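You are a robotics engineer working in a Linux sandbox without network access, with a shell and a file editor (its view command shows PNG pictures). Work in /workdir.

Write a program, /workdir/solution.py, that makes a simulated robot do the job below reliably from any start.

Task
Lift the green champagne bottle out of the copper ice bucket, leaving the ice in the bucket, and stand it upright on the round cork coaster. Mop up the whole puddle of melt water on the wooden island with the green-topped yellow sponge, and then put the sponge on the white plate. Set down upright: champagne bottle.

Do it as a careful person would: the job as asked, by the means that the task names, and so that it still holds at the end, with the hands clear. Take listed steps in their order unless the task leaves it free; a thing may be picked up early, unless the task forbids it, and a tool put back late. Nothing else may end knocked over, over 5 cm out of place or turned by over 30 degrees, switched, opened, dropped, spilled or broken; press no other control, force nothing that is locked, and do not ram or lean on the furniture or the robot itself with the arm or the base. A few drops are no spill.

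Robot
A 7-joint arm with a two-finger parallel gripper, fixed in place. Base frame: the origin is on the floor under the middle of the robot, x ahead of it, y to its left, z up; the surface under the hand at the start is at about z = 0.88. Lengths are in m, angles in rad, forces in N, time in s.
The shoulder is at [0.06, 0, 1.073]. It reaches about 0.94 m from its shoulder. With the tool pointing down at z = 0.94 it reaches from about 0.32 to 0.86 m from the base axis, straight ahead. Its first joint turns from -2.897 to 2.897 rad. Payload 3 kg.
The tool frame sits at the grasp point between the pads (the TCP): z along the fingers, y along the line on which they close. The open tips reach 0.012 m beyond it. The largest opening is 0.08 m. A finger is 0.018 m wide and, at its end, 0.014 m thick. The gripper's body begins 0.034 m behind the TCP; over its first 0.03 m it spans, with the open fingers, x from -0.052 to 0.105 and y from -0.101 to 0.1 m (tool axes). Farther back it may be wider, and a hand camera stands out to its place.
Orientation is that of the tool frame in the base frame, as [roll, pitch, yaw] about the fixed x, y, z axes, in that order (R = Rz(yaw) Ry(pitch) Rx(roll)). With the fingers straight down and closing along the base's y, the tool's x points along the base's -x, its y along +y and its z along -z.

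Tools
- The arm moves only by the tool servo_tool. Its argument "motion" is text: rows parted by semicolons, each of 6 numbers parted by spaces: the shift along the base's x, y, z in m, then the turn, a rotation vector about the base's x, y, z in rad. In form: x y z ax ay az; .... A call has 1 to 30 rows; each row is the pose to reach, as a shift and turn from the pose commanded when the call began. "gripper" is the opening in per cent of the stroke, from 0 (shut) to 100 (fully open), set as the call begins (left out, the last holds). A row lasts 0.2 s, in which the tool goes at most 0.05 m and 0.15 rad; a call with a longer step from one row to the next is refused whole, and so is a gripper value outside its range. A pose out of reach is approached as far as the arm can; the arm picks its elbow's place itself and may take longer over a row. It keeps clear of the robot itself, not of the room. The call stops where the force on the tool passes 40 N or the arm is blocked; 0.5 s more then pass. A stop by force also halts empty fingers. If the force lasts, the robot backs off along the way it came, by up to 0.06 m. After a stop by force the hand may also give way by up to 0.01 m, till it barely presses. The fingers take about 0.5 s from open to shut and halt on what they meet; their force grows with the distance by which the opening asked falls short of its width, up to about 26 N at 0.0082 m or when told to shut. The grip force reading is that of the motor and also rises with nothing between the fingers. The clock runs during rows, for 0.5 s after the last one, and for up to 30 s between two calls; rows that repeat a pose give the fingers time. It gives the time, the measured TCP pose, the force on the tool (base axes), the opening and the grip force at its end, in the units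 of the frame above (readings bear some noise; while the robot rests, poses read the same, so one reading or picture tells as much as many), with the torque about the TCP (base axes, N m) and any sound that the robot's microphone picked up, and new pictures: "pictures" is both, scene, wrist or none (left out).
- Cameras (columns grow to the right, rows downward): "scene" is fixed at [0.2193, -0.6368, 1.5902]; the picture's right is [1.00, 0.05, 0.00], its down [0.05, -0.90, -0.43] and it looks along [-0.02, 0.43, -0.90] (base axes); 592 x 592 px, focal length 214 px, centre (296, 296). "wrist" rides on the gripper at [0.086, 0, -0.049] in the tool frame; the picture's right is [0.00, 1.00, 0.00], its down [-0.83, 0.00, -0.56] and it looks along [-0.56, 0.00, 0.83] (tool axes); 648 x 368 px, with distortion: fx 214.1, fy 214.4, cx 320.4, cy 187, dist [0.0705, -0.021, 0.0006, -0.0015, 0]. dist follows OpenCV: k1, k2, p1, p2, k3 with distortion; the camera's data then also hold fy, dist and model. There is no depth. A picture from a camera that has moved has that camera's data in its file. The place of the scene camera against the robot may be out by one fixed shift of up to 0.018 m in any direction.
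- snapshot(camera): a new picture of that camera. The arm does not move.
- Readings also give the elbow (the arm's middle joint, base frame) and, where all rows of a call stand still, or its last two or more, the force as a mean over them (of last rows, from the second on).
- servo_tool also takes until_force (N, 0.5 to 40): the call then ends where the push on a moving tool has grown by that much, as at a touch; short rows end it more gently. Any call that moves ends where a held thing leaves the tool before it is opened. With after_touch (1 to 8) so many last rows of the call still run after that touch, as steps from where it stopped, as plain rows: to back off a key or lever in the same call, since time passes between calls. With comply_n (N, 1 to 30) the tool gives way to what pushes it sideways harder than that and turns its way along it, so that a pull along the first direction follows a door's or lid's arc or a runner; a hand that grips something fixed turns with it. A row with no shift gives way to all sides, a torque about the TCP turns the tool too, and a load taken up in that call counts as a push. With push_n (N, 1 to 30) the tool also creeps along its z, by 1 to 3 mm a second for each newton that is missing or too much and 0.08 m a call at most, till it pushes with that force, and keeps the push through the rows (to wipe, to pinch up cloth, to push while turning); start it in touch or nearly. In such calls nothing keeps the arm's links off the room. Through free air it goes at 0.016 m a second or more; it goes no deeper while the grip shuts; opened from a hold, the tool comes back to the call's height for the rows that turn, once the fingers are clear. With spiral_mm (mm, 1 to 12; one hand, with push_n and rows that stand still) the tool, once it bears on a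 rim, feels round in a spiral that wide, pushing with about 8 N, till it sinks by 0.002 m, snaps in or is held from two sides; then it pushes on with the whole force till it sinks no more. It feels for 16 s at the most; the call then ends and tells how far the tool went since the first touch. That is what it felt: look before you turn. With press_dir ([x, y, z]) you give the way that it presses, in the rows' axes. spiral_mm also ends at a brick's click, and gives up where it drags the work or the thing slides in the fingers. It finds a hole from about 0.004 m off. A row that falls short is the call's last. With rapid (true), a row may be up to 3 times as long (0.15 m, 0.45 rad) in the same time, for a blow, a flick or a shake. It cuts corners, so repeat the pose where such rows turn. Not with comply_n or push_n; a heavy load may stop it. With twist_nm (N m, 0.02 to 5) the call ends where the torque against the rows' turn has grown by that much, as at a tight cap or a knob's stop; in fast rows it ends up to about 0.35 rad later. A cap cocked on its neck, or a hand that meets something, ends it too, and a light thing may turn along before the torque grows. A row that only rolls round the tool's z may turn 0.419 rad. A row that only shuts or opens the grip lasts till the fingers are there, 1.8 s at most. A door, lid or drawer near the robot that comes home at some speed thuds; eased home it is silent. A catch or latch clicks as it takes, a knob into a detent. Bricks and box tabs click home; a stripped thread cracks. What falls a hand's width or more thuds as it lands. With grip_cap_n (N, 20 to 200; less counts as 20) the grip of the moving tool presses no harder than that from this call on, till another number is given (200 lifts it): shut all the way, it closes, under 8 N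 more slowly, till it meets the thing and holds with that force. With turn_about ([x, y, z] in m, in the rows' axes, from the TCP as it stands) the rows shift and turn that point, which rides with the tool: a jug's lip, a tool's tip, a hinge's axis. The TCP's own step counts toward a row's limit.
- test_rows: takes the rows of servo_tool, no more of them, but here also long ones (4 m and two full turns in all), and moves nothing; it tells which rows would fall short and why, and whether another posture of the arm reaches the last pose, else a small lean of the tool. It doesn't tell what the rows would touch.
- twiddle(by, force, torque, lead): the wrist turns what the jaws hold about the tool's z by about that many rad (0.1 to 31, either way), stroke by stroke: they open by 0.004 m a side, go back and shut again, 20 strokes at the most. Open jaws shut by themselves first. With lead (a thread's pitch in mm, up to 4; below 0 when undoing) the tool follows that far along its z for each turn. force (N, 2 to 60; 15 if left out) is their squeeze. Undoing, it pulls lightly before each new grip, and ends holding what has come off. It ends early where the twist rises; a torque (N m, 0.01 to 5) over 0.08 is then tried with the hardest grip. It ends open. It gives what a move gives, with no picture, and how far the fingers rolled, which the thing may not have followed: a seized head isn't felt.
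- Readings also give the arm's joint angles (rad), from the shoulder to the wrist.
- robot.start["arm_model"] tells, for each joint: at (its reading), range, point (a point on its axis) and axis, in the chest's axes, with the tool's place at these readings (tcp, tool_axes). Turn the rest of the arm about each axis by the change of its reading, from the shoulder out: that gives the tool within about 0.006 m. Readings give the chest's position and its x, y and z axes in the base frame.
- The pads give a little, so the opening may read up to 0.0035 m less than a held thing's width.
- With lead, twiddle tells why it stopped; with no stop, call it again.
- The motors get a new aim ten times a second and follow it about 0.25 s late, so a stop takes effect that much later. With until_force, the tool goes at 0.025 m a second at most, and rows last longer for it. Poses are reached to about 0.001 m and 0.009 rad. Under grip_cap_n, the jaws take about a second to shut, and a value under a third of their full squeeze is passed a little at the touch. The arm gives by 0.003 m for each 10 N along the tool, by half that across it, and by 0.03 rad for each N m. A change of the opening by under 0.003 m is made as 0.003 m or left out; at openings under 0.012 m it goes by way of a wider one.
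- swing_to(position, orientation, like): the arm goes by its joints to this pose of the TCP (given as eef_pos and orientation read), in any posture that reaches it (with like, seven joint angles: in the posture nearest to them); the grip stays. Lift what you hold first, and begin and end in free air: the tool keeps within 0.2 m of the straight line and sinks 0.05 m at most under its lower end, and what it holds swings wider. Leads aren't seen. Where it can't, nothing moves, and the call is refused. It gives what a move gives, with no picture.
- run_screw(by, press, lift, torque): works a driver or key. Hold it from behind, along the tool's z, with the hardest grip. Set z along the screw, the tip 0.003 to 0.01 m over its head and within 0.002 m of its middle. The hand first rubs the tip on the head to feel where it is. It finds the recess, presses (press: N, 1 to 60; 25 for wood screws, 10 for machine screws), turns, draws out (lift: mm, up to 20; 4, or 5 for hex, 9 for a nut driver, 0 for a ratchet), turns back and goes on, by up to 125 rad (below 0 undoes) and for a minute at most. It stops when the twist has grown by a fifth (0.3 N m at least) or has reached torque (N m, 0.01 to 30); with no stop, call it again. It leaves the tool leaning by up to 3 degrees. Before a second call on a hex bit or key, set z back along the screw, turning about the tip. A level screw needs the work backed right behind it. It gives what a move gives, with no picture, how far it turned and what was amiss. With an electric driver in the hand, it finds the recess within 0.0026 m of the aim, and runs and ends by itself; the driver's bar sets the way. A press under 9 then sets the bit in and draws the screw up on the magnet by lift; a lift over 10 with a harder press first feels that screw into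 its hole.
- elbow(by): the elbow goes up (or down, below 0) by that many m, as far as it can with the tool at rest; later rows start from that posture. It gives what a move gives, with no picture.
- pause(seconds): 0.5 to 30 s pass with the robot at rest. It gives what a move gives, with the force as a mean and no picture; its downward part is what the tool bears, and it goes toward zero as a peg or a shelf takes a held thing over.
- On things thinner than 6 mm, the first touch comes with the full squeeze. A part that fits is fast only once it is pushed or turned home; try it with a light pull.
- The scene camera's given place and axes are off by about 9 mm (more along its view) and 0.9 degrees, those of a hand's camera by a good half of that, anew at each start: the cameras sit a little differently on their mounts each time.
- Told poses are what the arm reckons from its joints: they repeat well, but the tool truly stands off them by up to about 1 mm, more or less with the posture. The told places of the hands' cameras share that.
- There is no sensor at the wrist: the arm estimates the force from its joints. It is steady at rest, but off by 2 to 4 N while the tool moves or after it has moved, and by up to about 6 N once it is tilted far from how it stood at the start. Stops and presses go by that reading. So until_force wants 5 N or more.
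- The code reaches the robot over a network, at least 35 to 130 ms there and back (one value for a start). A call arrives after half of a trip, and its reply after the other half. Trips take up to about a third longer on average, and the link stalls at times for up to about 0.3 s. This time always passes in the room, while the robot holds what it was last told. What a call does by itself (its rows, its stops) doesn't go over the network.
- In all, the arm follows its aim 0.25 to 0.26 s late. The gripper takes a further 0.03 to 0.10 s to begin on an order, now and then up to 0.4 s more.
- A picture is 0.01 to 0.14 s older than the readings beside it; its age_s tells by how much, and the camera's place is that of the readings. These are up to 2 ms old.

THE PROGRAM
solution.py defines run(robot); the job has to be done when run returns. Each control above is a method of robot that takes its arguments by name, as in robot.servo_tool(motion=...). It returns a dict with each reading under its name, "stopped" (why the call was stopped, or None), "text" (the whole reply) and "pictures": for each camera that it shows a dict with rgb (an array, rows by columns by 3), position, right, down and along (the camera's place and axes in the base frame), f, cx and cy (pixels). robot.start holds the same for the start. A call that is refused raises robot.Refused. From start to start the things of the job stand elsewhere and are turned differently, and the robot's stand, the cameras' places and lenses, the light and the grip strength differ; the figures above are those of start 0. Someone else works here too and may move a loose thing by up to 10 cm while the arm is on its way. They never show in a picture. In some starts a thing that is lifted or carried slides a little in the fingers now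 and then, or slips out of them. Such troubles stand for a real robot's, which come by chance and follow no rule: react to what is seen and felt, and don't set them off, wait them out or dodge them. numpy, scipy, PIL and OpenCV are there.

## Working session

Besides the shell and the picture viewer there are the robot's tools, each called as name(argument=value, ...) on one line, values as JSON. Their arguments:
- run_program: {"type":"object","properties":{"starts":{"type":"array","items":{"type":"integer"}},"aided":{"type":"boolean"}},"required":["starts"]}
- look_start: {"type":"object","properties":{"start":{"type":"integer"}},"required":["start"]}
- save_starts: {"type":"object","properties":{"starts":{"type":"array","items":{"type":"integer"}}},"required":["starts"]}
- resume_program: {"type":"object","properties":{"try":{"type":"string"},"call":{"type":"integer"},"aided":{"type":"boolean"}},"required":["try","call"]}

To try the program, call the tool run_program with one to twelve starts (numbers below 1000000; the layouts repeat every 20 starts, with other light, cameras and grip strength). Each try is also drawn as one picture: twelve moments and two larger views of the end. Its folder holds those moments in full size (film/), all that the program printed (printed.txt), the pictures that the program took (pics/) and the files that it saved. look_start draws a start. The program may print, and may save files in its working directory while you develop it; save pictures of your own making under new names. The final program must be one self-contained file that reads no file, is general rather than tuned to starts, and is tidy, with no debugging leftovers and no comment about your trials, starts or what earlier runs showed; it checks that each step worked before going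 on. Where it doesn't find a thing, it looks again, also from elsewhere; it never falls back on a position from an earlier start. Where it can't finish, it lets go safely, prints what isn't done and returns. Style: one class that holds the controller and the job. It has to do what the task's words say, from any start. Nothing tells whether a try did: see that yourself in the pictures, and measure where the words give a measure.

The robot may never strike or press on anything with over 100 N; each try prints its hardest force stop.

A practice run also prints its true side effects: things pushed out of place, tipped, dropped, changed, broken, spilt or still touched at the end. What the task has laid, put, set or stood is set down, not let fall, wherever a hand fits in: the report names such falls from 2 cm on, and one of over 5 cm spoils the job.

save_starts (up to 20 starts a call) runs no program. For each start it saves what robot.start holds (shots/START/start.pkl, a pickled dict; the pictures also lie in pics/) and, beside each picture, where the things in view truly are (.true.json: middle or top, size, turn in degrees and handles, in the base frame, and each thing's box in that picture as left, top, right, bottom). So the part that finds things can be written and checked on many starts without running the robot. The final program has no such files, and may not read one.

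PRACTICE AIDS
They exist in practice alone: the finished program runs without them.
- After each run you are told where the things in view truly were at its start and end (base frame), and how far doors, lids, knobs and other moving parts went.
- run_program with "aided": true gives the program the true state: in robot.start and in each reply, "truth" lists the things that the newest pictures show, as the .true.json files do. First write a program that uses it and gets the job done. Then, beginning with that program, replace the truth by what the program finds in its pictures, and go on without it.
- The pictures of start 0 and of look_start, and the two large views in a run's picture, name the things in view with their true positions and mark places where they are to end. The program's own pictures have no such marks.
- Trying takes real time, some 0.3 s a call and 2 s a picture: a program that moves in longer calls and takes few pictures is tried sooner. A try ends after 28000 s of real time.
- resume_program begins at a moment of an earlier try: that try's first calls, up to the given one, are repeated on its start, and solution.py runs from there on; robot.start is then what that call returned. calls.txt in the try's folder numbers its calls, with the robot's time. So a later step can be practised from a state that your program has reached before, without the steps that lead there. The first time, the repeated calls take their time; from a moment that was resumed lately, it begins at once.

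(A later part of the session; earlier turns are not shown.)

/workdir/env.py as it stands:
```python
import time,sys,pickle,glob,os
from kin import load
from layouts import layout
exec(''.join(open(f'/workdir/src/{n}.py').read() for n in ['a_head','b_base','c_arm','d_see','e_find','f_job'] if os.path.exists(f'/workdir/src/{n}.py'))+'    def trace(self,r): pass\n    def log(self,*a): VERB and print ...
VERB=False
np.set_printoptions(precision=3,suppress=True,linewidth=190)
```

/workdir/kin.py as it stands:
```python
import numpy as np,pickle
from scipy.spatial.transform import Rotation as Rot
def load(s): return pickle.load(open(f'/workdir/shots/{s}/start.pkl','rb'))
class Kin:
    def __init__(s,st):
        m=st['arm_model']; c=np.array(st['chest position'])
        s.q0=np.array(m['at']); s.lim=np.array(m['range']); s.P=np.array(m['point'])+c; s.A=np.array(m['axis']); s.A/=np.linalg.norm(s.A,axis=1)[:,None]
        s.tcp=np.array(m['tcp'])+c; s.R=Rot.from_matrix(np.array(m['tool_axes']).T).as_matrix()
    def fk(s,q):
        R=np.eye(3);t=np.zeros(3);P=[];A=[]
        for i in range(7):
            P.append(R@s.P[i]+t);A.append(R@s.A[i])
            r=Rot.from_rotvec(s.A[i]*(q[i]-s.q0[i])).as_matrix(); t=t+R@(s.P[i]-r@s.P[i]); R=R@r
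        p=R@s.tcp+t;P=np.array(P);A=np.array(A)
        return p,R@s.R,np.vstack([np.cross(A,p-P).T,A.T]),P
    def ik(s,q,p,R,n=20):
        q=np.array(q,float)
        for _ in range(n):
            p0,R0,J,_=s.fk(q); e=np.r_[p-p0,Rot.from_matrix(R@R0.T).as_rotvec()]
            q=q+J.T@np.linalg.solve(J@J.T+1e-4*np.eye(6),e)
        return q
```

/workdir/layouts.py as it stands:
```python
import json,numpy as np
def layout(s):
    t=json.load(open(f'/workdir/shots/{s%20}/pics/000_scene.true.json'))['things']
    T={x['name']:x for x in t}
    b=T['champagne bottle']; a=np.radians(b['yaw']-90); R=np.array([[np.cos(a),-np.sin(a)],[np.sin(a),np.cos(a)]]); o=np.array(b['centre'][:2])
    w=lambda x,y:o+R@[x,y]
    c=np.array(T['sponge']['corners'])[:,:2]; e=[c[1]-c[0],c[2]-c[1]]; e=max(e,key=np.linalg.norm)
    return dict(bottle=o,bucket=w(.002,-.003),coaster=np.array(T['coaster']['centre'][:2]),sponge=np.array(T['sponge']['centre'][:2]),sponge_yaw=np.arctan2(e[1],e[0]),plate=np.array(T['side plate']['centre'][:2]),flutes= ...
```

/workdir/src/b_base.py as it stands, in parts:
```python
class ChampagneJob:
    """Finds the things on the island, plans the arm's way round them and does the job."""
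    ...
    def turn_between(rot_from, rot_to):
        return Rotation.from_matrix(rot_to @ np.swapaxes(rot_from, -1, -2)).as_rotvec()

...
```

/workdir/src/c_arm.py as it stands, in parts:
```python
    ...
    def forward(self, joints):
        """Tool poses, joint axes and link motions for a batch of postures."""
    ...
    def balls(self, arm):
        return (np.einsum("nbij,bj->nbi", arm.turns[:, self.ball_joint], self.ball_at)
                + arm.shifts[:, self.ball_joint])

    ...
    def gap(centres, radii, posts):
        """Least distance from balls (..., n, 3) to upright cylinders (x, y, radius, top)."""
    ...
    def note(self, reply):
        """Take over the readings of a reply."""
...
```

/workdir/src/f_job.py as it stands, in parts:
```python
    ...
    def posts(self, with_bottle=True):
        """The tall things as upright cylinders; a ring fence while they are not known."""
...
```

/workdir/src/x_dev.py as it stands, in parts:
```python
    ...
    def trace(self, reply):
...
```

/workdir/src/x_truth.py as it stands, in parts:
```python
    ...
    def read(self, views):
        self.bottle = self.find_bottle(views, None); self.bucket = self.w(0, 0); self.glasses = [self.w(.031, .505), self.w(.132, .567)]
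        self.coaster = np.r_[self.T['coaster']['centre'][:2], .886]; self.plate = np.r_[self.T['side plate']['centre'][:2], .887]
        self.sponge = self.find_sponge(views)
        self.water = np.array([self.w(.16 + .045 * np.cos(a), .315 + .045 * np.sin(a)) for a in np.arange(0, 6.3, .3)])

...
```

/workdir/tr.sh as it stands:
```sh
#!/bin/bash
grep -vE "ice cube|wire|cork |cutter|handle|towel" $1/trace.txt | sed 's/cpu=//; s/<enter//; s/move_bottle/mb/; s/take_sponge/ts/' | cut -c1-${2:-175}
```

run_program(starts=[100,101,2,103,104,105,107,108,109,111], aided=true)

```text
start 100: the program ran to its end; ended at 160 s after 77 calls; force stops 0; side effects: none; picture: runs/019_start100/film.png
truly, at the start (base frame, m): champagne bottle middle [-0.014, -0.538, 1.12], turned 45.0 degrees; coaster middle [0.095, -0.327, 0.883], turned -130.0 degrees; sponge middle [0.533, -0.352, 0.896]; side plate middle [0.595, -0.728, 0.89], turned -111.0 degrees; champagne flute middle [0.364, -0.202, 1.023], turned 45.0 degrees; champagne flute middle [0.48, -0.23, 1.023], turned 45.0 degrees; foil cutter middle [0.288, -0.292, 0.886], turned -155.0 degrees; foil cutter jaw middle [0.279, -0.263, 0.886], turned to -0.0 degrees (shut 0.0, open 22.0)
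truly, at the end (base frame, m): champagne bottle middle [0.101, -0.336, 1.036], turned 50.0 degrees; sponge middle [0.577, -0.718, 0.902]; side plate middle [0.595, -0.728, 0.89], turned -111.0 degrees; fringed hand towel middle [0.19, -0.675, 0.893], its own corners [[0.146, -0.862, 0.882], [0.143, -0.858, 0.886], [0.142, -0.846, 0.894], [0.143, -0.847, 0.898]], 15% lying open
truly, parts that move: foil cutter jaw turns from 0 (shut) to 22 (open) degrees: -0 at the start, -0 to -0 on the way, -0 at the end; right bucket ring handle turns from 0 (shut) to 150 (open) degrees: 0.1 at the start, 0.1 to 0.1 on the way, 0.1 at the end; left bucket ring handle turns from 0 (shut) to 150 (open) degrees: -0.1 at the start, -0.1 to -0.1 on the way, -0.1 at the end

start 101: the program ran to its end; ended at 180 s after 83 calls; force stops 0; side effects: none; picture: runs/019_start101/film.png
truly, at the start (base frame, m): champagne bottle middle [0.467, 0.128, 1.12], turned 135.0 degrees; coaster middle [0.136, 0.36, 0.883], turned -137.0 degrees; sponge middle [0.371, 0.808, 0.896]; side plate middle [0.669, 0.643, 0.89], turned -36.0 degrees; champagne flute middle [0.132, 0.506, 1.023], turned 135.0 degrees; champagne flute middle [0.159, 0.621, 1.023], turned 135.0 degrees; foil cutter jaw middle [0.192, 0.421, 0.886], turned to -0.0 degrees (shut 0.0, open 22.0); foil cutter middle [0.221, 0.43, 0.886], turned -65.0 degrees
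truly, at the end (base frame, m): champagne bottle middle [0.147, 0.359, 1.036], turned -157.0 degrees; coaster middle [0.136, 0.36, 0.883], turned -137.0 degrees; sponge middle [0.65, 0.625, 0.904]; side plate middle [0.669, 0.643, 0.89], turned -36.0 degrees; fringed hand towel middle [0.604, 0.331, 0.893], its own corners [[0.791, 0.288, 0.882], [0.788, 0.284, 0.886], [0.775, 0.283, 0.894], [0.777, 0.284, 0.898]], 15% lying open
truly, parts that move: foil cutter jaw turns from 0 (shut) to 22 (open) degrees: -0 at the start, -0 to -0 on the way, -0 at the end; right bucket ring handle turns from 0 (shut) to 150 (open) degrees: 0.1 at the start, 0.1 to 0.1 on the way, 0.1 at the end; left bucket ring handle turns from 0 (shut) to 150 (open) degrees: -0.1 at the start, -0.1 to -0.1 on the way, -0.1 at the end; right island drawer slides from 0 (shut) to 330 (open) mm: 0 at the start, 0 to 0 on the way, 0 at the end; left island drawer slides from 0 (shut) to 330 (open) mm: 0 at the start, 0 to 0 on the way, 0 at the end

start 2: the program ran to its end; ended at 180 s after 88 calls; force stops 0; side effects: none; picture: runs/019_start2/film.png
truly, at the start (base frame, m): champagne bottle middle [0.64, 0.37, 1.12], turned -180.0 degrees; coaster middle [0.373, 0.317, 0.883], turned 128.0 degrees; sponge middle [0.267, 0.678, 0.896]; side plate middle [0.172, 0.896, 0.89], turned 79.0 degrees; champagne flute middle [0.073, 0.502, 1.023], turned -180.0 degrees; champagne flute middle [0.135, 0.401, 1.023], turned -180.0 degrees
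truly, at the end (base frame, m): champagne bottle middle [0.374, 0.314, 1.036], turned -176.0 degrees; coaster middle [0.373, 0.318, 0.883], turned 128.0 degrees; sponge middle [0.172, 0.864, 0.905]; side plate middle [0.172, 0.896, 0.89], turned 79.0 degrees; champagne flute middle [0.073, 0.502, 1.023], turned -180.0 degrees
truly, parts that move: right bucket ring handle turns from 0 (shut) to 150 (open) degrees: 0.1 at the start, 0.1 to 0.1 on the way, 0.1 at the end; left bucket ring handle turns from 0 (shut) to 150 (open) degrees: -0.1 at the start, -0.1 to -0.1 on the way, -0.1 at the end; foil cutter jaw turns from 0 (shut) to 22 (open) degrees: -0 at the start, -0 to -0 on the way, -0 at the end

start 103: the program ran to its end; ended at 153 s after 81 calls; force stops 0; side effects: none; picture: runs/019_start103/film.png
truly, at the start (base frame, m): champagne bottle middle [0.54, 0.37, 1.12], turned 180.0 degrees; coaster middle [0.317, 0.36, 0.883], turned -45.0 degrees; sponge middle [0.035, 0.654, 0.896]; side plate middle [0.014, 0.873, 0.89], turned 16.0 degrees; champagne flute middle [0.036, 0.401, 1.023], turned 180.0 degrees; champagne flute middle [-0.026, 0.502, 1.023], turned 180.0 degrees; foil hood middle [0.539, 0.375, 1.273], turned 180.0 degrees; right bucket ring handle middle [0.422, 0.38, 1.033], turned to 0.1 degrees (shut 0.0, open 150.0); foil cutter jaw middle [0.138, 0.384, 0.886], turned to -0.0 degrees (shut 0.0, open 22.0); foil cutter middle [0.152, 0.41, 0.886], turned -20.0 degrees
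truly, at the end (base frame, m): champagne bottle middle [0.323, 0.362, 1.036], turned -118.0 degrees; coaster middle [0.317, 0.36, 0.883], turned -45.0 degrees; sponge middle [0.02, 0.862, 0.902]; side plate middle [0.014, 0.873, 0.89], turned 16.0 degrees; champagne flute middle [-0.026, 0.502, 1.023], turned 180.0 degrees
truly, parts that move: right bucket ring handle turns from 0 (shut) to 150 (open) degrees: 0.1 at the start, 0.1 to 0.1 on the way, 0.1 at the end; foil cutter jaw turns from 0 (shut) to 22 (open) degrees: -0 at the start, -0 to -0 on the way, -0 at the end; wire cage stem turns from 0 (shut) to 90 (open) degrees: 0 at the start, 0 to 0 on the way, 0 at the end; wire cage loop turns from 0 (shut) to 1080 (open) degrees: 0 at the start, 0 to 0 on the way, 0 at the end

start 104: the program ran to its end; ended at 163 s after 80 calls; force stops 0; side effects: none; picture: runs/019_start104/film.png
truly, at the start (base frame, m): champagne bottle middle [0.679, -0.085, 1.12], turned 135.0 degrees; coaster middle [0.455, 0.057, 0.883], turned -7.0 degrees; sponge middle [0.497, 0.535, 0.896]; side plate middle [0.701, 0.485, 0.89], turned 19.0 degrees; champagne flute middle [0.371, 0.409, 1.023], turned 135.0 degrees; champagne flute middle [0.344, 0.294, 1.023], turned 135.0 degrees
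truly, at the end (base frame, m): sponge middle [0.693, 0.485, 0.902]; side plate middle [0.701, 0.485, 0.89], turned 19.0 degrees; champagne flute middle [0.371, 0.409, 1.023], turned 135.0 degrees; foil cutter middle [0.433, 0.218, 0.886], turned -65.0 degrees; champagne flute middle [0.344, 0.294, 1.023], turned 135.0 degrees; foil cutter jaw middle [0.404, 0.209, 0.886], turned to -0.0 degrees (shut 0.0, open 22.0); fringed hand towel middle [0.817, 0.119, 0.893], its own corners [[1.003, 0.076, 0.882], [1.0, 0.072, 0.886], [0.987, 0.071, 0.894], [0.989, 0.072, 0.898]], 15% lying open
truly, parts that move: right bucket ring handle turns from 0 (shut) to 150 (open) degrees: 0.1 at the start, 0.1 to 0.1 on the way, 0.1 at the end; left bucket ring handle turns from 0 (shut) to 150 (open) degrees: -0.1 at the start, -0.1 to -0.1 on the way, -0.1 at the end; foil cutter jaw turns from 0 (shut) to 22 (open) degrees: -0 at the start, -0 to -0 on the way, -0 at the end

start 105: the program ran to its end; ended at 164 s after 85 calls; force stops 0; side effects: none; picture: runs/019_start105/film.png
truly, at the start (base frame, m): champagne bottle middle [0.64, 0.37, 1.12], turned 180.0 degrees; coaster middle [0.404, 0.35, 0.883], turned 96.0 degrees; sponge middle [0.014, 0.658, 0.896]; side plate middle [0.285, 0.855, 0.89], turned 75.0 degrees; champagne flute middle [0.136, 0.401, 1.023], turned 180.0 degrees; champagne flute middle [0.074, 0.502, 1.023], turned 180.0 degrees; foil cutter jaw middle [0.238, 0.383, 0.886], turned to -0.0 degrees (shut 0.0, open 22.0); foil cutter middle [0.252, 0.41, 0.886], turned -20.0 degrees; right bucket ring handle middle [0.522, 0.38, 1.033], turned to 0.1 degrees (shut 0.0, open 150.0); foil hood middle [0.639,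 0.375, 1.273], turned 180.0 degrees
truly, at the end (base frame, m): champagne bottle middle [0.408, 0.356, 1.036], turned 178.0 degrees; coaster middle [0.404, 0.35, 0.883], turned 96.0 degrees; sponge middle [0.283, 0.829, 0.904]; side plate middle [0.285, 0.855, 0.89], turned 75.0 degrees; fringed hand towel middle [0.593, 0.611, 0.893], its own corners [[0.756, 0.712, 0.882], [0.756, 0.708, 0.886], [0.748, 0.698, 0.894], [0.749, 0.7, 0.898]], 15% lying open; champagne flute middle [0.074, 0.502, 1.023], turned 180.0 degrees; foil cutter middle [0.252, 0.41, 0.886], turned -20.0 degrees
truly, parts that move: foil cutter jaw turns from 0 (shut) to 22 (open) degrees: -0 at the start, -0 to -0 on the way, -0 at the end; right bucket ring handle turns from 0 (shut) to 150 (open) degrees: 0.1 at the start, 0.1 to 0.1 on the way, 0.1 at the end

start 107: the program ran to its end; ended at 160 s after 80 calls; force stops 0; side effects: none; picture: runs/019_start107/film.png
truly, at the start (base frame, m): champagne bottle middle [0.37, -0.39, 1.12], turned 90.0 degrees; coaster middle [0.351, -0.163, 0.883], turned -16.0 degrees; sponge middle [0.647, 0.268, 0.896]; side plate middle [0.898, 0.121, 0.89], turned 45.0 degrees; champagne flute middle [0.401, 0.115, 1.023], turned 90.0 degrees; champagne flute middle [0.502, 0.177, 1.023], turned 90.0 degrees
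truly, at the end (base frame, m): champagne bottle middle [0.343, -0.166, 1.036], turned 71.0 degrees; coaster middle [0.351, -0.163, 0.883], turned -16.0 degrees; sponge middle [0.866, 0.122, 0.905]; side plate middle [0.898, 0.121, 0.89], turned 45.0 degrees; champagne flute middle [0.502, 0.177, 1.023], turned 90.0 degrees
truly, parts that move: right bucket ring handle turns from 0 (shut) to 150 (open) degrees: 0.1 at the start, 0.1 to 0.1 on the way, 0.1 at the end; wire cage stem turns from 0 (shut) to 90 (open) degrees: 0 at the start, 0 to 0 on the way, 0 at the end; wire cage loop turns from 0 (shut) to 1080 (open) degrees: 0 at the start, 0 to 0 on the way, 0 at the end; foil cutter jaw turns from 0 (shut) to 22 (open) degrees: -0 at the start, -0 to -0 on the way, -0 at the end; right island drawer slides from 0 (shut) to 330 (open) mm: 0 at the start, 0 to 0 on the way, 0 at the end

start 108: the program ran to its end; ended at 165 s after 81 calls; force stops 0; side effects: none; picture: runs/019_start108/film.png
truly, at the start (base frame, m): champagne bottle middle [0.54, 0.37, 1.12], turned -180.0 degrees; coaster middle [0.317, 0.388, 0.883], turned -156.0 degrees; sponge middle [0.242, 0.659, 0.896]; side plate middle [0.158, 0.875, 0.89], turned -155.0 degrees; foil hood middle [0.539, 0.376, 1.273], turned -180.0 degrees; right bucket ring handle middle [0.422, 0.38, 1.033], turned to 0.1 degrees (shut 0.0, open 150.0); champagne flute middle [0.035, 0.401, 1.023], turned -180.0 degrees; copper ice bucket middle [0.543, 0.372, 0.993], turned 176.0 degrees; ice cube middle [0.577, 0.321, 0.948], turned -80.0 degrees; left bucket ring handle middle [0.665, 0.363, 1.033], turned to -0.1 degrees (shut 0.0, open 150.0)
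truly, at the end (base frame, m): champagne bottle middle [0.311, 0.398, 1.036], turned -178.0 degrees; coaster middle [0.318, 0.388, 0.883], turned -155.0 degrees; sponge middle [0.151, 0.846, 0.904]; side plate middle [0.158, 0.875, 0.89], turned -155.0 degrees; champagne flute middle [-0.027, 0.502, 1.023], turned -180.0 degrees; fringed hand towel middle [0.493, 0.612, 0.893], its own corners [[0.656, 0.713, 0.882], [0.656, 0.708, 0.886], [0.648, 0.699, 0.894], [0.648, 0.7, 0.898]], 15% lying open; foil cutter middle [0.152, 0.41, 0.886], turned -20.0 degrees
truly, parts that move: right bucket ring handle turns from 0 (shut) to 150 (open) degrees: 0.1 at the start, 0.1 to 0.1 on the way, 0.1 at the end; left bucket ring handle turns from 0 (shut) to 150 (open) degrees: -0.1 at the start, -0.1 to -0.1 on the way, -0.1 at the end; foil cutter jaw turns from 0 (shut) to 22 (open) degrees: -0 at the start, -0 to -0 on the way, -0 at the end; right island drawer slides from 0 (shut) to 330 (open) mm: 0 at the start, 0 to 0 on the way, 0 at the end; left island drawer slides from 0 (shut) to 330 (open) mm: 0 at the start, 0 to 0 on the way, 0 at the end

start 109: the program ran to its end; ended at 161 s after 79 calls; force stops 0; side effects: none; picture: runs/019_start109/film.png
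truly, at the start (base frame, m): champagne bottle middle [0.421, -0.59, 1.12], turned 90.0 degrees; coaster middle [0.439, -0.309, 0.883], turned -174.0 degrees; sponge middle [0.672, 0.082, 0.896]; side plate middle [0.946, -0.137, 0.89], turned 56.0 degrees; champagne flute middle [0.451, -0.085, 1.023], turned 90.0 degrees; champagne flute middle [0.552, -0.023, 1.023], turned 90.0 degrees; right bucket ring handle middle [0.431, -0.472, 1.033], turned to 0.1 degrees (shut 0.0, open 150.0); foil hood middle [0.426, -0.589, 1.273], turned 90.0 degrees; foil cutter jaw middle [0.434, -0.188, 0.886], turned to -0.0 degrees (shut 0.0, open 22.0); foil cutter middle [0.46, -0.202, 0.886], turned -110.0 degrees
truly, at the end (base frame, m): champagne bottle middle [0.425, -0.309, 1.036], turned 50.0 degrees; sponge middle [0.916, -0.127, 0.905]; side plate middle [0.946, -0.137, 0.89], turned 56.0 degrees; champagne flute middle [0.552, -0.023, 1.023], turned 90.0 degrees
truly, parts that move: right bucket ring handle turns from 0 (shut) to 150 (open) degrees: 0.1 at the start, 0.1 to 0.1 on the way, 0.1 at the end; foil cutter jaw turns from 0 (shut) to 22 (open) degrees: -0 at the start, -0 to -0 on the way, -0 at the end; wire cage loop turns from 0 (shut) to 1080 (open) degrees: 0 at the start, 0 to 0 on the way, 0 at the end; right island drawer slides from 0 (shut) to 330 (open) mm: 0 at the start, 0 to 0 on the way, 0 at the end

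start 111: the program ran to its end; ended at 165 s after 86 calls; force stops 0; side effects: none; picture: runs/019_start111/film.png
truly, at the start (base frame, m): champagne bottle middle [0.37, -0.39, 1.12], turned 90.0 degrees; coaster middle [0.411, -0.152, 0.883], turned 171.0 degrees; sponge middle [0.802, 0.128, 0.896]; side plate middle [0.922, -0.104, 0.89], turned 61.0 degrees; champagne flute middle [0.401, 0.115, 1.023], turned 90.0 degrees; champagne flute middle [0.502, 0.177, 1.023], turned 90.0 degrees; foil cutter middle [0.41, -0.002, 0.886], turned -110.0 degrees; foil cutter jaw middle [0.384, 0.012, 0.886], turned to -0.0 degrees (shut 0.0, open 22.0); right bucket ring handle middle [0.38, -0.272, 1.033], turned to 0.1 degrees (shut 0.0, open 150.0)
truly, at the end (base frame, m): champagne bottle middle [0.407, -0.155, 1.036], turned 87.0 degrees; coaster middle [0.411, -0.152, 0.883], turned 171.0 degrees; sponge middle [0.921, -0.091, 0.902]; side plate middle [0.922, -0.104, 0.89], turned 61.0 degrees; fringed hand towel middle [0.612, -0.343, 0.893], its own corners [[0.713, -0.506, 0.882], [0.708, -0.506, 0.886], [0.699, -0.498, 0.894], [0.7, -0.498, 0.898]], 15% lying open
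truly, parts that move: foil cutter jaw turns from 0 (shut) to 22 (open) degrees: -0 at the start, -0 to -0 on the way, -0 at the end; right bucket ring handle turns from 0 (shut) to 150 (open) degrees: 0.1 at the start, 0.1 to 0.1 on the way, 0.1 at the end; right island drawer slides from 0 (shut) to 330 (open) mm: 0 at the start, 0 to 0 on the way, 0 at the end; left island drawer slides from 0 (shut) to 330 (open) mm: 0 at the start, 0 to 0 on the way, 0 at the end
REFUSED 12 [-0.06  0.57 -0.42  0.98 -1.22  2.49 -1.3 ] it found no way there; nothing moved
REFUSED 12 [-0.17  0.54 -0.44  0.9  -0.93  2.37 -0.75] it found no way there; nothing moved
```

```bash
cd /workdir; cat > summ.py <<'E'
import sys,re,glob
for d in sorted(sum((glob.glob(f'runs/{a}*') for a in sys.argv[1:]),[])):
    t=open(d+'/trace.txt').read().split('\n'); ws=[];rooms=[];ev=[]
    for l in t:
        m=re.match(r'\s+\[(\d+)\] t=\S+ cpu=\S+ (\S+) .*F=\[(\S+) (\S+) (\S+)\] w=(\S+) g=(\S+) .*room=(\S*) ?(.*)',l)
        if not m: continue
        n,who,_,_,fz,w,g,room,rest=m.groups()
        if ('bottle' in who or 'set_down' in who) and float(w)<.06:
            if not ws: ws.append('G%s'%g)
            x='%d'%(float(w)*1e4)
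            ws.append(('s' if 'set_down' in who else '')+x)
        elif room and 'set_down' not in who and not ('bottle' in who and 'swing' not in who): rooms.append((float(room),int(n)))
        if rest.strip() and 'changed by as much' not in rest: ev.append(f'[{n}]{who.split("<")[0]}:{rest.strip()[:48]}')
        if 'heard' in rest: ev.append(f'[{n}]'+rest[rest.index('heard'):][:30])
    print(d[5:],' '.join(ws),'| minroom',min(rooms),'| enter',min(float(l.split()[1]) for l in t if l.startswith('enter')),*ev)
E
python summ.py 019; ./tr.sh runs/019_start2 | sed 's/q=\[[^]]*\]//' | sed -n '/grip<mb/,/survey/p' | head -32
```

```text
019_start100 G36.9 360 343 343 343 343 343 343 343 s343 s330 s330 s330 | minroom (0.012, 73) | enter 0.015 [44]grip:stopped in row 2: the held thing left the tool; 
019_start101 G39.4 358 349 349 347 320 320 320 314 314 s312 s312 | minroom (-0.036, 1) | enter 0.025 [1]glide:{'out of reach, approached as far as the arm can
019_start103 G45.3 332 329 329 329 329 329 329 329 s329 s324 s324 s324 s324 s324 | minroom (0.031, 48) | enter 0.031
019_start104 G24.5 344 337 337 337 337 337 337 337 s337 s325 s325 s325 s325 | minroom (0.029, 65) | enter 0.03 [46]grip:stopped in row 2: the held thing left the tool; 
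019_start105 G38.2 340 336 336 336 336 336 336 336 s336 s325 s325 s325 s324 | minroom (0.035, 1) | enter 0.033
019_start107 G27.8 341 339 339 339 339 339 337 337 s337 s325 s325 s325 | minroom (0.03, 76) | enter 0.028 [46]grip:stopped in row 1: the held thing left the tool; 
019_start108 G26.7 354 339 339 330 310 310 310 310 s310 s304 | minroom (0.025, 66) | enter 0.029
019_start109 G28.4 348 337 337 337 336 336 336 336 s336 s329 s325 | minroom (0.021, 63) | enter 0.024
019_start111 G35.1 356 337 337 337 337 337 337 337 s337 s330 s330 s330 s330 | minroom (0.007, 78) | enter 0.015 [78]swing:{'the forearm leant on something, up to 7 N': ''
019_start2 G34.1 347 335 335 335 308 308 308 308 s308 s308 s308 s308 s308 s308 s308 | minroom (0.007, 1) | enter 0.017 [51]grip:stopped in row 3: the held thing left the tool; 
  [20] t=39.7 6 grip<mb p=[0.6339 0.3879 1.1941] F=[3.1 -2.7 0.4] w=0.0347 g=34.1  room=-0.020  
  [21] t=44.1 6 glide<mb p=[0.6469 0.3508 1.221] F=[4.1 -1.7 -16.4] w=0.0335 g=34.4  room=0.046  
  [22] t=45.6 6 look<mb p=[0.6467 0.351 1.2219] F=[3.9 -2.1 -16.5] w=0.0335 g=34.3  room=0.047  
      truth champagne bottle [0.647, 0.351, 1.146] 11
  [23] t=49.8 6 glide<mb p=[0.647 0.35 1.3798] F=[4.3 0.5 -17.2] w=0.0335 g=34.1  room=0.108  
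  [24] t=55.4 6 glide<mb p=[0.3794 0.2971 1.3799] F=[4.2 -2.2 -15.7] w=0.0308 g=33.8  room=0.092  
  [25] t=56.2 6 look<mb p=[0.3796 0.297 1.38] F=[4.3 -2.1 -15.6] w=0.0308 g=34.4  room=0.092  
      truth champagne bottle [0.38, 0.294, 1.294] 8
  [26] t=61.5 6 glide<mb p=[0.3805 0.2951 1.172] F=[2.8 -0.8 -15.1] w=0.0308 g=34.2  room=0.070  
  [27] t=62.3 6 look<mb p=[0.3804 0.2951 1.172] F=[2.8 -0.8 -15.1] w=0.0308 g=33.8  room=0.070  
      truth champagne bottle [0.381, 0.292, 1.086] 8
  [28] t=65.1 6 glide<set_down p=[0.3811 0.2954 1.1329] F=[2.7 -1.5 -17.2] w=0.0308 g=34.1  room=0.046  
  [29] t=68.0 6 glide<set_down p=[0.3677 0.3315 1.1251] F=[2.8 -1.8 -15.4] w=0.0308 g=33.9  room=0.043  
  [30] t=68.8 6 set_down<mb p=[0.3674 0.331 1.1236] F=[2.1 -1.3 -14.5] w=0.0308 g=33.8  room=0.042  
  [31] t=69.6 6 set_down<mb p=[0.3677 0.3309 1.1223] F=[3.3 -1.1 -14.9] w=0.0308 g=34.4  room=0.041  
  [32] t=70.3 6 set_down<mb p=[0.3678 0.3309 1.1211] F=[3.0 -2.2 -15.5] w=0.0308 g=34.2  room=0.040  
  [33] t=71.1 6 set_down<mb p=[0.368 0.3309 1.1211] F=[3.4 -2.6 -10.2] w=0.0308 g=34.1  room=0.040  
  [34] t=71.9 6 set_down<mb p=[0.3679 0.3306 1.1211] F=[2.3 -2.3 -0.7] w=0.0308 g=34.1  room=0.040  
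  [35] t=74.7 6 grip<set_down p=[0.3684 0.3293 1.122] F=[4.1 -3.3 -0.5] w=0.08 g=0.0  room=0.041  
  [36] t=77.2 6 glide<set_down p=[0.3791 0.2979 1.1228] F=[3.6 -0.1 -0.1] w=0.08 g=0.0  room=0.012  
  [37] t=79.4 6 glide<set_down p=[0.3846 0.2843 1.279] F=[3.6 -1.2 0.4] w=0.08 g=0.1  room=0.062  
enter 0.088 [-0.008 -0.005 -0.002 -0.009] [ 0.65 -0.09 -0.42  1.45  0.78  1.88  1.56]
  [38] t=81.1 7 swing<survey p=[0.4291 0.2732 1.3566] F=[0.8 -0.8 -0.6] w=0.08 g=0.0  room=0.119  
```

```bash
cd /workdir; ./tr.sh runs/019_start111 260 | tail -14; ./tr.sh runs/019_start101 420 | grep -v truth | head -7;  ./tr.sh runs/019_start111 260 | grep -E -A5 '^  \[12\]'; cat > crop.py <<'E'
import sys,cv2,numpy as np
ims=[cv2.imread(f) for f in sys.argv[1:]]
cv2.imwrite('pics/a.png',np.hstack(ims))
E
ls runs/019_start111/film
```

```text
enter 0.015 [ 0.804 -0.076 -0.014 -0.001 -0.014] [ 0.13  1.36 -1.15  0.62  1.71  1.32  1.8 ]
  [75] t=150.5 22 swing<run p=[0.6497 -0.1145 1.0] F=[1.4 -0.6 -1.4] w=0.0393 g=6.3 q=[-0.15 0.55 -0.08 1.43 0.1 1.66 0.05] room=0.063  
  [76] t=152.1 22 swing<run p=[0.6104 -0.1968 1.0351] F=[-0.7 -1.8 1.4] w=0.0393 g=5.9 q=[0.09 0.61 -0.62 1.36 0.3 1.84 0.41] room=0.065  
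  [77] t=153.9 22 swing<run p=[0.79 -0.1923 1.0041] F=[1.0 -0.7 0.1] w=0.0393 g=7.1 q=[0.09 0.96 -0.84 1.0 0.96 1.56 1.12] room=0.016  
  [78] t=155.8 22 swing<run p=[0.9225 -0.0901 0.9648] F=[-0.3 -0.5 2.7] w=0.0393 g=6.7 q=[0.11 1.33 -1.04 0.61 1.6 1.29 1.8] room=0.007  {'the forearm leant on something, up to 7 N': ''}
  [79] t=156.5 22 look<run p=[0.9227 -0.0902 0.965] F=[0.7 0.2 2.3] w=0.0393 g=6.4 q=[0.11 1.33 -1.04 0.61 1.6 1.29 1.8] room=0.007  
      truth champagne bottle [0.407, -0.155, 1.036] 0
      truth sponge [0.922, -0.091, 0.954] None
  [80] t=158.9 22 glide<run p=[0.9231 -0.0901 0.9145] F=[-0.3 1.4 0.4] w=0.0394 g=6.7 q=[0.12 1.38 -1.0 0.64 1.6 1.22 1.76] room=0.010  
  [81] t=160.6 22 grip<run p=[0.923 -0.0902 0.9145] F=[0.1 1.8 -0.5] w=0.0704 g=0.1 q=[0.12 1.38 -1.0 0.65 1.6 1.22 1.75] room=0.010  
  [82] t=162.6 22 glide<run p=[0.9229 -0.0901 0.9649] F=[-1.4 0.2 3.3] w=0.0704 g=0.0 q=[0.11 1.31 -1.0 0.63 1.56 1.27 1.8] room=0.008  
  [83] t=164.3 22 grip<run p=[0.9229 -0.0902 0.9648] F=[-1.4 0.2 3.3] w=0.08 g=0.0 q=[0.11 1.31 -1.0 0.63 1.56 1.27 1.8] room=0.008  
  [84] t=165.1 22 look<run p=[0.9229 -0.0902 0.9648] F=[-1.4 0.2 3.3] w=0.08 g=0.0 q=[0.11 1.31 -1.0 0.63 1.56 1.27 1.8] room=0.008  
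      truth sponge [0.921, -0.091, 0.902] None
  [0] t=0.0 1 __init__<run<<module> p=[-0.0397 0.3903 1.2288] F=[0.0 0.0 0.0] w=0.0799 g=0.1 q=[1.34 -0.53 0.36 2.15 0.18 1.49 1.65] room=  
  [1] t=2.6 1 glide<run p=[-0.0399 0.39 1.2797] F=[1.1 1.5 -0.3] w=0.0799 g=0.1 q=[2.4 -0.52 -0.42 2.0 -0.2 1.62 2.03] room=-0.036  {'out of reach, approached as far as the arm can': "row 3 (row 3: the arm would meet the robot's body; short by 0.01 m and 0.0 rad)"}
enter 0.052 [ 0.02  -0.003 -0.023  0.032] [ 2.42 -0.14 -0.53  1.54 -0.88  1.85 -1.51]
  [2] t=6.0 1 swing<survey p=[0.0357 0.4564 1.3175] F=[0.5 -0.8 -0.6] w=0.0799 g=0.1 q=[2.33 -0.32 -0.42 1.77 -0.52 1.72 0.24] room=-0.016  
  [3] t=9.1 1 swing<survey p=[0.1002 0.4972 1.3869] F=[-1.3 0.1 -1.5] w=0.0799 g=0.1 q=[2.32 -0.13 -0.44 1.54 -0.86 1.84 -1.52] room=0.049  
  [4] t=9.8 1 look<survey p=[0.1007 0.4967 1.3867] F=[-1.2 0.3 -1.9] w=0.0799 g=0.0 q=[2.32 -0.13 -0.44 1.54 -0.87 1.84 -1.51] room=0.050  
enter 0.095 [-0.003  0.002  0.     0.001] [ 1.27  0.03 -0.35  1.1   0.01  2.11 -0.  ]
  [12] t=22.9 5 swing<mb p=[0.4136 -0.3527 1.3427] F=[1.4 -1.3 0.0] w=0.08 g=0.1 q=[-0.3 0.41 -0.4 0.89 -0.51 2.42 -0.34] room=0.054  
  [13] t=26.1 7 swing<mb p=[0.4469 -0.3056 1.3522] F=[0.8 -1.7 -1.6] w=0.08 g=0.1 q=[-0.2 0.44 -0.35 0.84 -0.6 2.48 -0.5] room=0.066  
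  [14] t=27.8 7 swing<mb p=[0.4696 -0.328 1.2576] F=[1.6 -1.2 -1.5] w=0.08 g=0.2 q=[0.07 0.47 -0.51 1.41 -1.03 2.27 -1.1] room=0.077  
  [15] t=28.7 7 swing<mb p=[0.449 -0.3582 1.2237] F=[2.5 -1.4 -0.2] w=0.08 g=0.0 q=[0.04 0.46 -0.52 1.54 -1.06 2.19 -1.12] room=0.057  
  [16] t=29.4 7 look<mb p=[0.449 -0.3582 1.2237] F=[2.3 -1.2 -0.6] w=0.08 g=0.1 q=[0.04 0.46 -0.52 1.54 -1.06 2.19 -1.11] room=0.056  
  [17] t=33.2 7 glide<mb p=[0.3536 -0.3969 1.1945] F=[5.0 2.5 1.2] w=0.08 g=0.2 q=[-0.0 0.26 -0.56 1.87 -1.11 2.06 -0.99] room=-0.018  
00_0s.png
01_10s.png
02_26s.png
03_39s.png
04_50s.png
05_62s.png
06_73s.png
07_98s.png
08_111s.png
09_127s.png
10_152s.png
11_165s.png
```

```bash
cd /workdir; python - <<'E'
from env import *
r0=pickle.load(open('runs/019_start111/r000.pkl','rb'))
j=ChampagneJob(SimpleNamespace(start=r0)); L=layout(11)
j.bottle=np.array([.407,-.155,.886]); j.bucket=L['bucket']; j.glasses=L['flutes']
q=np.linspace([0.09,0.96,-0.84,1.0,0.96,1.56,1.12],[0.11,1.33,-1.04,0.61,1.6,1.29,1.8],9)
c=j.balls(j.forward(q))
for p in j.posts():
    g=np.array([j.gap(c[:,[k]],j.ball_radius[[k]],[p]) for k in range(c.shape[1])]); print(np.round(p,3),g.min(0),g.argmin(0))
# model error over all runs
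for d in sorted(glob.glob('runs/019*')):
    fs=sorted(glob.glob(d+'/r*.pkl')); j=ChampagneJob(SimpleNamespace(start=pickle.load(open(fs[0],'rb')))); e=[]
    for f in fs:
        j.note(pickle.load(open(f,'rb'))); a=j.forward(j.joints); e.append([np.linalg.norm(a.pos[0]-j.pos)*1000,np.linalg.norm(j.turn_between(a.rot[0],j.rot))*1000])
    print(d,np.max(e,0),end='; ')
r=pickle.load(open('runs/019_start111/r079.pkl','rb')); j=ChampagneJob(SimpleNamespace(start=r0)); p=r0['pictures']['scene']
im=cv2.imread('runs/019_start111/film/11_165s.png'); print(im.shape); r=pickle.load(open('runs/019_start111/r084.pkl','rb'))
S=5; im=cv2.resize(im[:592,:592],None,fx=S,fy=S,interpolation=cv2.INTER_CUBIC); im2=im.copy()
for c,rad in zip(j.balls(j.forward(np.array(r['joint angles'])))[0][:20],j.ball_radius):
    d=c-p['position']; z=d@p['along']; cv2.circle(im2,(int(S*(p['cx']+p['f']*(d@p['right'])/z)),int(S*(p['cy']+p['f']*(d@p['down'])/z))),int(S*p['f']*rad/z),(0,0,255),1)
cv2.imwrite('pics/a.png',np.vstack([i[S*200:S*340,S*160:S*460] for i in (im,im2)]))
E
```

```text
[0.401 0.115 0.036 1.166] [0.017 0.017 0.018 0.018 0.019 0.021 0.021 0.021 0.02 ] [5 5 5 5 5 5 4 4 4]
[0.502 0.177 0.036 1.166] [0.118 0.116 0.115 0.114 0.114 0.111 0.104 0.098 0.092] [5 5 5 5 5 8 8 8 8]
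[ 0.372 -0.393  0.114  1.105] [0.187 0.181 0.176 0.172 0.168 0.164 0.161 0.159 0.157] [6 6 6 6 6 6 6 6 6]
[ 0.372 -0.393  0.135  1.075] [0.189 0.182 0.176 0.17  0.164 0.159 0.154 0.15  0.146] [6 6 6 6 6 6 6 6 6]
[ 0.407 -0.155  0.045  1.076] [0.091 0.081 0.071 0.063 0.056 0.05  0.045 0.041 0.031] [5 5 5 5 5 5 5 6 6]
[ 0.407 -0.155  0.026  1.211] [0.018 0.014 0.013 0.012 0.01  0.009 0.008 0.008 0.008] [7 7 7 6 6 6 6 6 6]
runs/019_start100 [1.554 3.346]; runs/019_start101 [0.856 3.01 ]; runs/019_start103 [1.507 3.686]; runs/019_start104 [1.151 3.144]; runs/019_start105 [0.911 3.191]; runs/019_start107 [1.484 3.427]; runs/019_start108 [0.939 2.572]; runs/019_start109 [1.064 3.399]; runs/019_start111 [1.772 2.626]; runs/019_start2 [0.929 2.856]; (400, 640, 3)
```

View /workdir/pics/a.png

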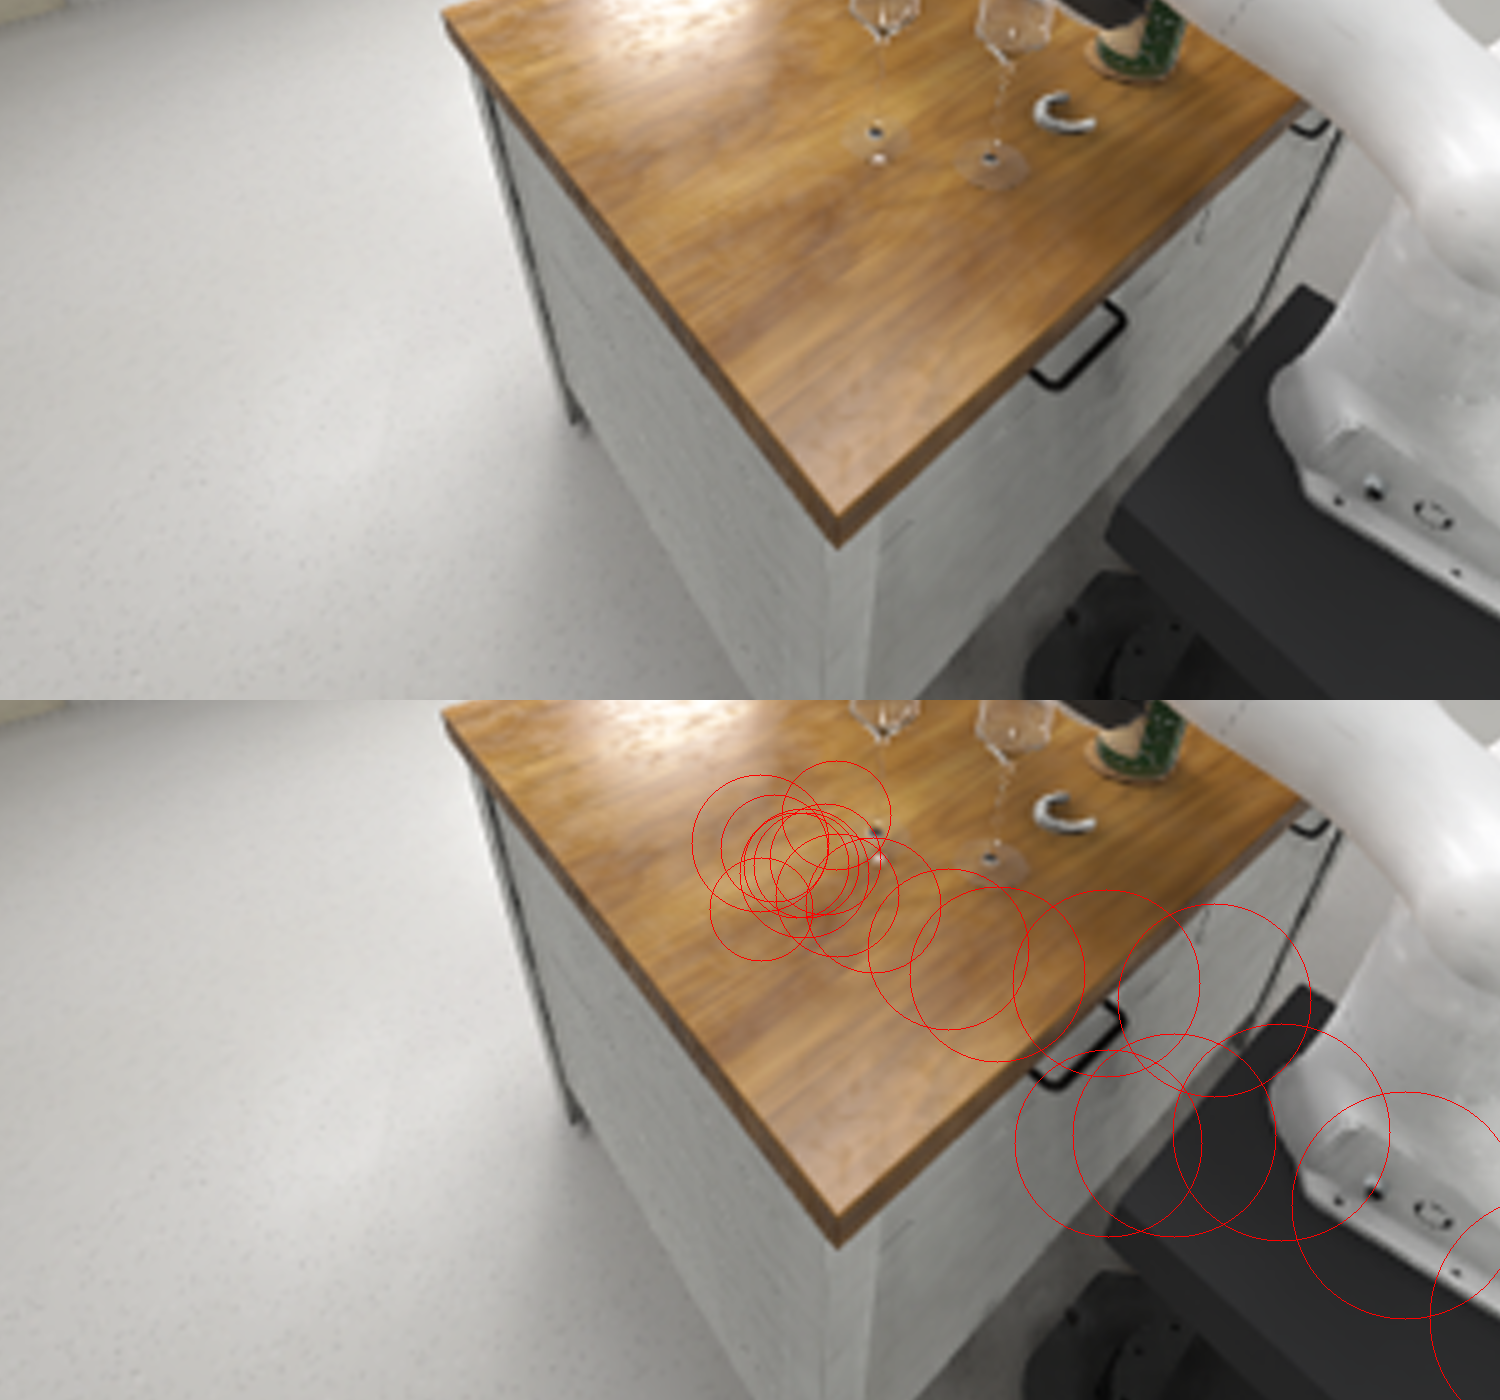

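```bash
cd /workdir; python - <<'E'
from env import *
import re
rows=[]
for d in sorted(glob.glob('runs/019*')+glob.glob('runs/016*')):
    r0=pickle.load(open(d+'/r000.pkl','rb')); j=ChampagneJob(SimpleNamespace(start=r0))
    goal=None;last=None;prev=None
    for l in open(d+'/trace.txt'):
        if l.startswith('enter'): goal=np.array(re.findall(r'\[([^]]*)\]',l)[-1].split(),float); last=None
        m=re.search(r'cpu=\S+ (\S+) .*q=\[([^]]*)\]',l)
        if m:
            q=np.array(m.group(2).split(),float)
            if m.group(1).startswith('swing'): last=q; frm=prev; who=m.group(1)
            elif last is not None and goal is not None:
                e=j.forward(np.array([goal,last])).pivots[:,3]; rows.append((d[-8:],who[12:],goal,last-goal,frm-goal,e[1]-e[0])); last=None
            prev=q
rows.sort(key=lambda r:-np.linalg.norm(r[5]))
np.set_printoptions(precision=2)
n=[r for r in rows if 'survey' not in r[1]]
print(len(n),np.percentile([np.linalg.norm(r[5])*1000 for r in n],[50,75,90,100]))
for r in n[:14]: print(r[0],r[1][:6],r[2],r[3][[0,2,4]],r[4][[0,2,4]],(r[5]*1000).round())
E
```

```text
95 [ 3.24  5.04  6.73 14.7 ]
start104 take_s [ 1.59  1.39 -1.6   1.16  1.3   1.89 -0.42] [ 0.    0.09 -0.09] [ 0.02  0.14 -0.05] [-0. -3. 14.]
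start109 run [ 0.59  1.52 -1.46  1.09  1.15  0.76 -2.61] [-0.01  0.07 -0.1 ] [ 0.11  0.24 -0.38] [ 0. -2. 10.]
start104 peek [ 1.13  0.64 -0.98  1.51  0.55  1.48  0.01] [-0.04  0.06 -0.04] [0.09 0.11 0.01] [ 3. -8.  4.]
_start13 move_b [ 0.66  0.56  0.66  1.46 -1.75  2.04 -1.2 ] [-0.05  0.06 -0.03] [0.19 0.51 0.19] [ 8. -3. -3.]
start101 take_s [ 0.62  1.47  1.49  0.92 -1.45  1.06 -3.12] [ 0.01 -0.09  0.09] [ 0.08 -0.16  0.27] [-2.  1.  8.]
start105 take_s [ 1.96  0.82 -0.4   1.14  0.05  1.67 -0.53] [-0.04  0.05 -0.04] [-0.32  0.69 -0.51] [8. 1. 2.]
start103 run [ 1.04  1.48  1.48  0.86 -1.23  1.07 -3.3 ] [ 0.01 -0.07  0.07] [ 0.01 -0.46  0.31] [-3.  0.  7.]
9_start2 run [ 0.88  1.42  1.39  0.9  -1.37  1.02  0.14] [ 0.01 -0.07  0.09] [-0.07 -0.33  0.64] [-2.  0.  7.]
6_start6 move_b [ 0.59  0.86  0.89  1.14 -2.02  2.42 -1.33] [ 0.03 -0.05  0.04] [0.27 0.35 0.32] [-6.  3.  3.]
_start13 peek [ 1.51  0.68 -0.55  1.23  0.39  1.53  0.19] [-0.04  0.07 -0.04] [-0.12  0.28  0.47] [ 5. -4.  3.]
start108 run [ 1.11  0.91  0.46  1.33 -0.37  0.3  -3.16] [-0.03  0.04 -0.07] [-0.06  0.05  0.08] [ 6. -1. -2.]
start103 peek [ 1.32  0.4  -0.08  1.58  0.05  1.36  0.06] [-0.06  0.07 -0.03] [-0.06  0.06  0.03] [ 6. -2. -0.]
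start101 peek [ 0.19  0.52  0.86  1.63 -0.26  1.37  0.68] [ 0.03 -0.02  0.02] [ 0.38  0.18 -0.56] [-4.  4.  1.]
start108 peek [ 1.41  0.53 -0.1   1.4  -0.02  1.51 -0.24] [-0.04  0.05 -0.03] [-0.07 -0.02  0.11] [ 5. -3.  2.]
```

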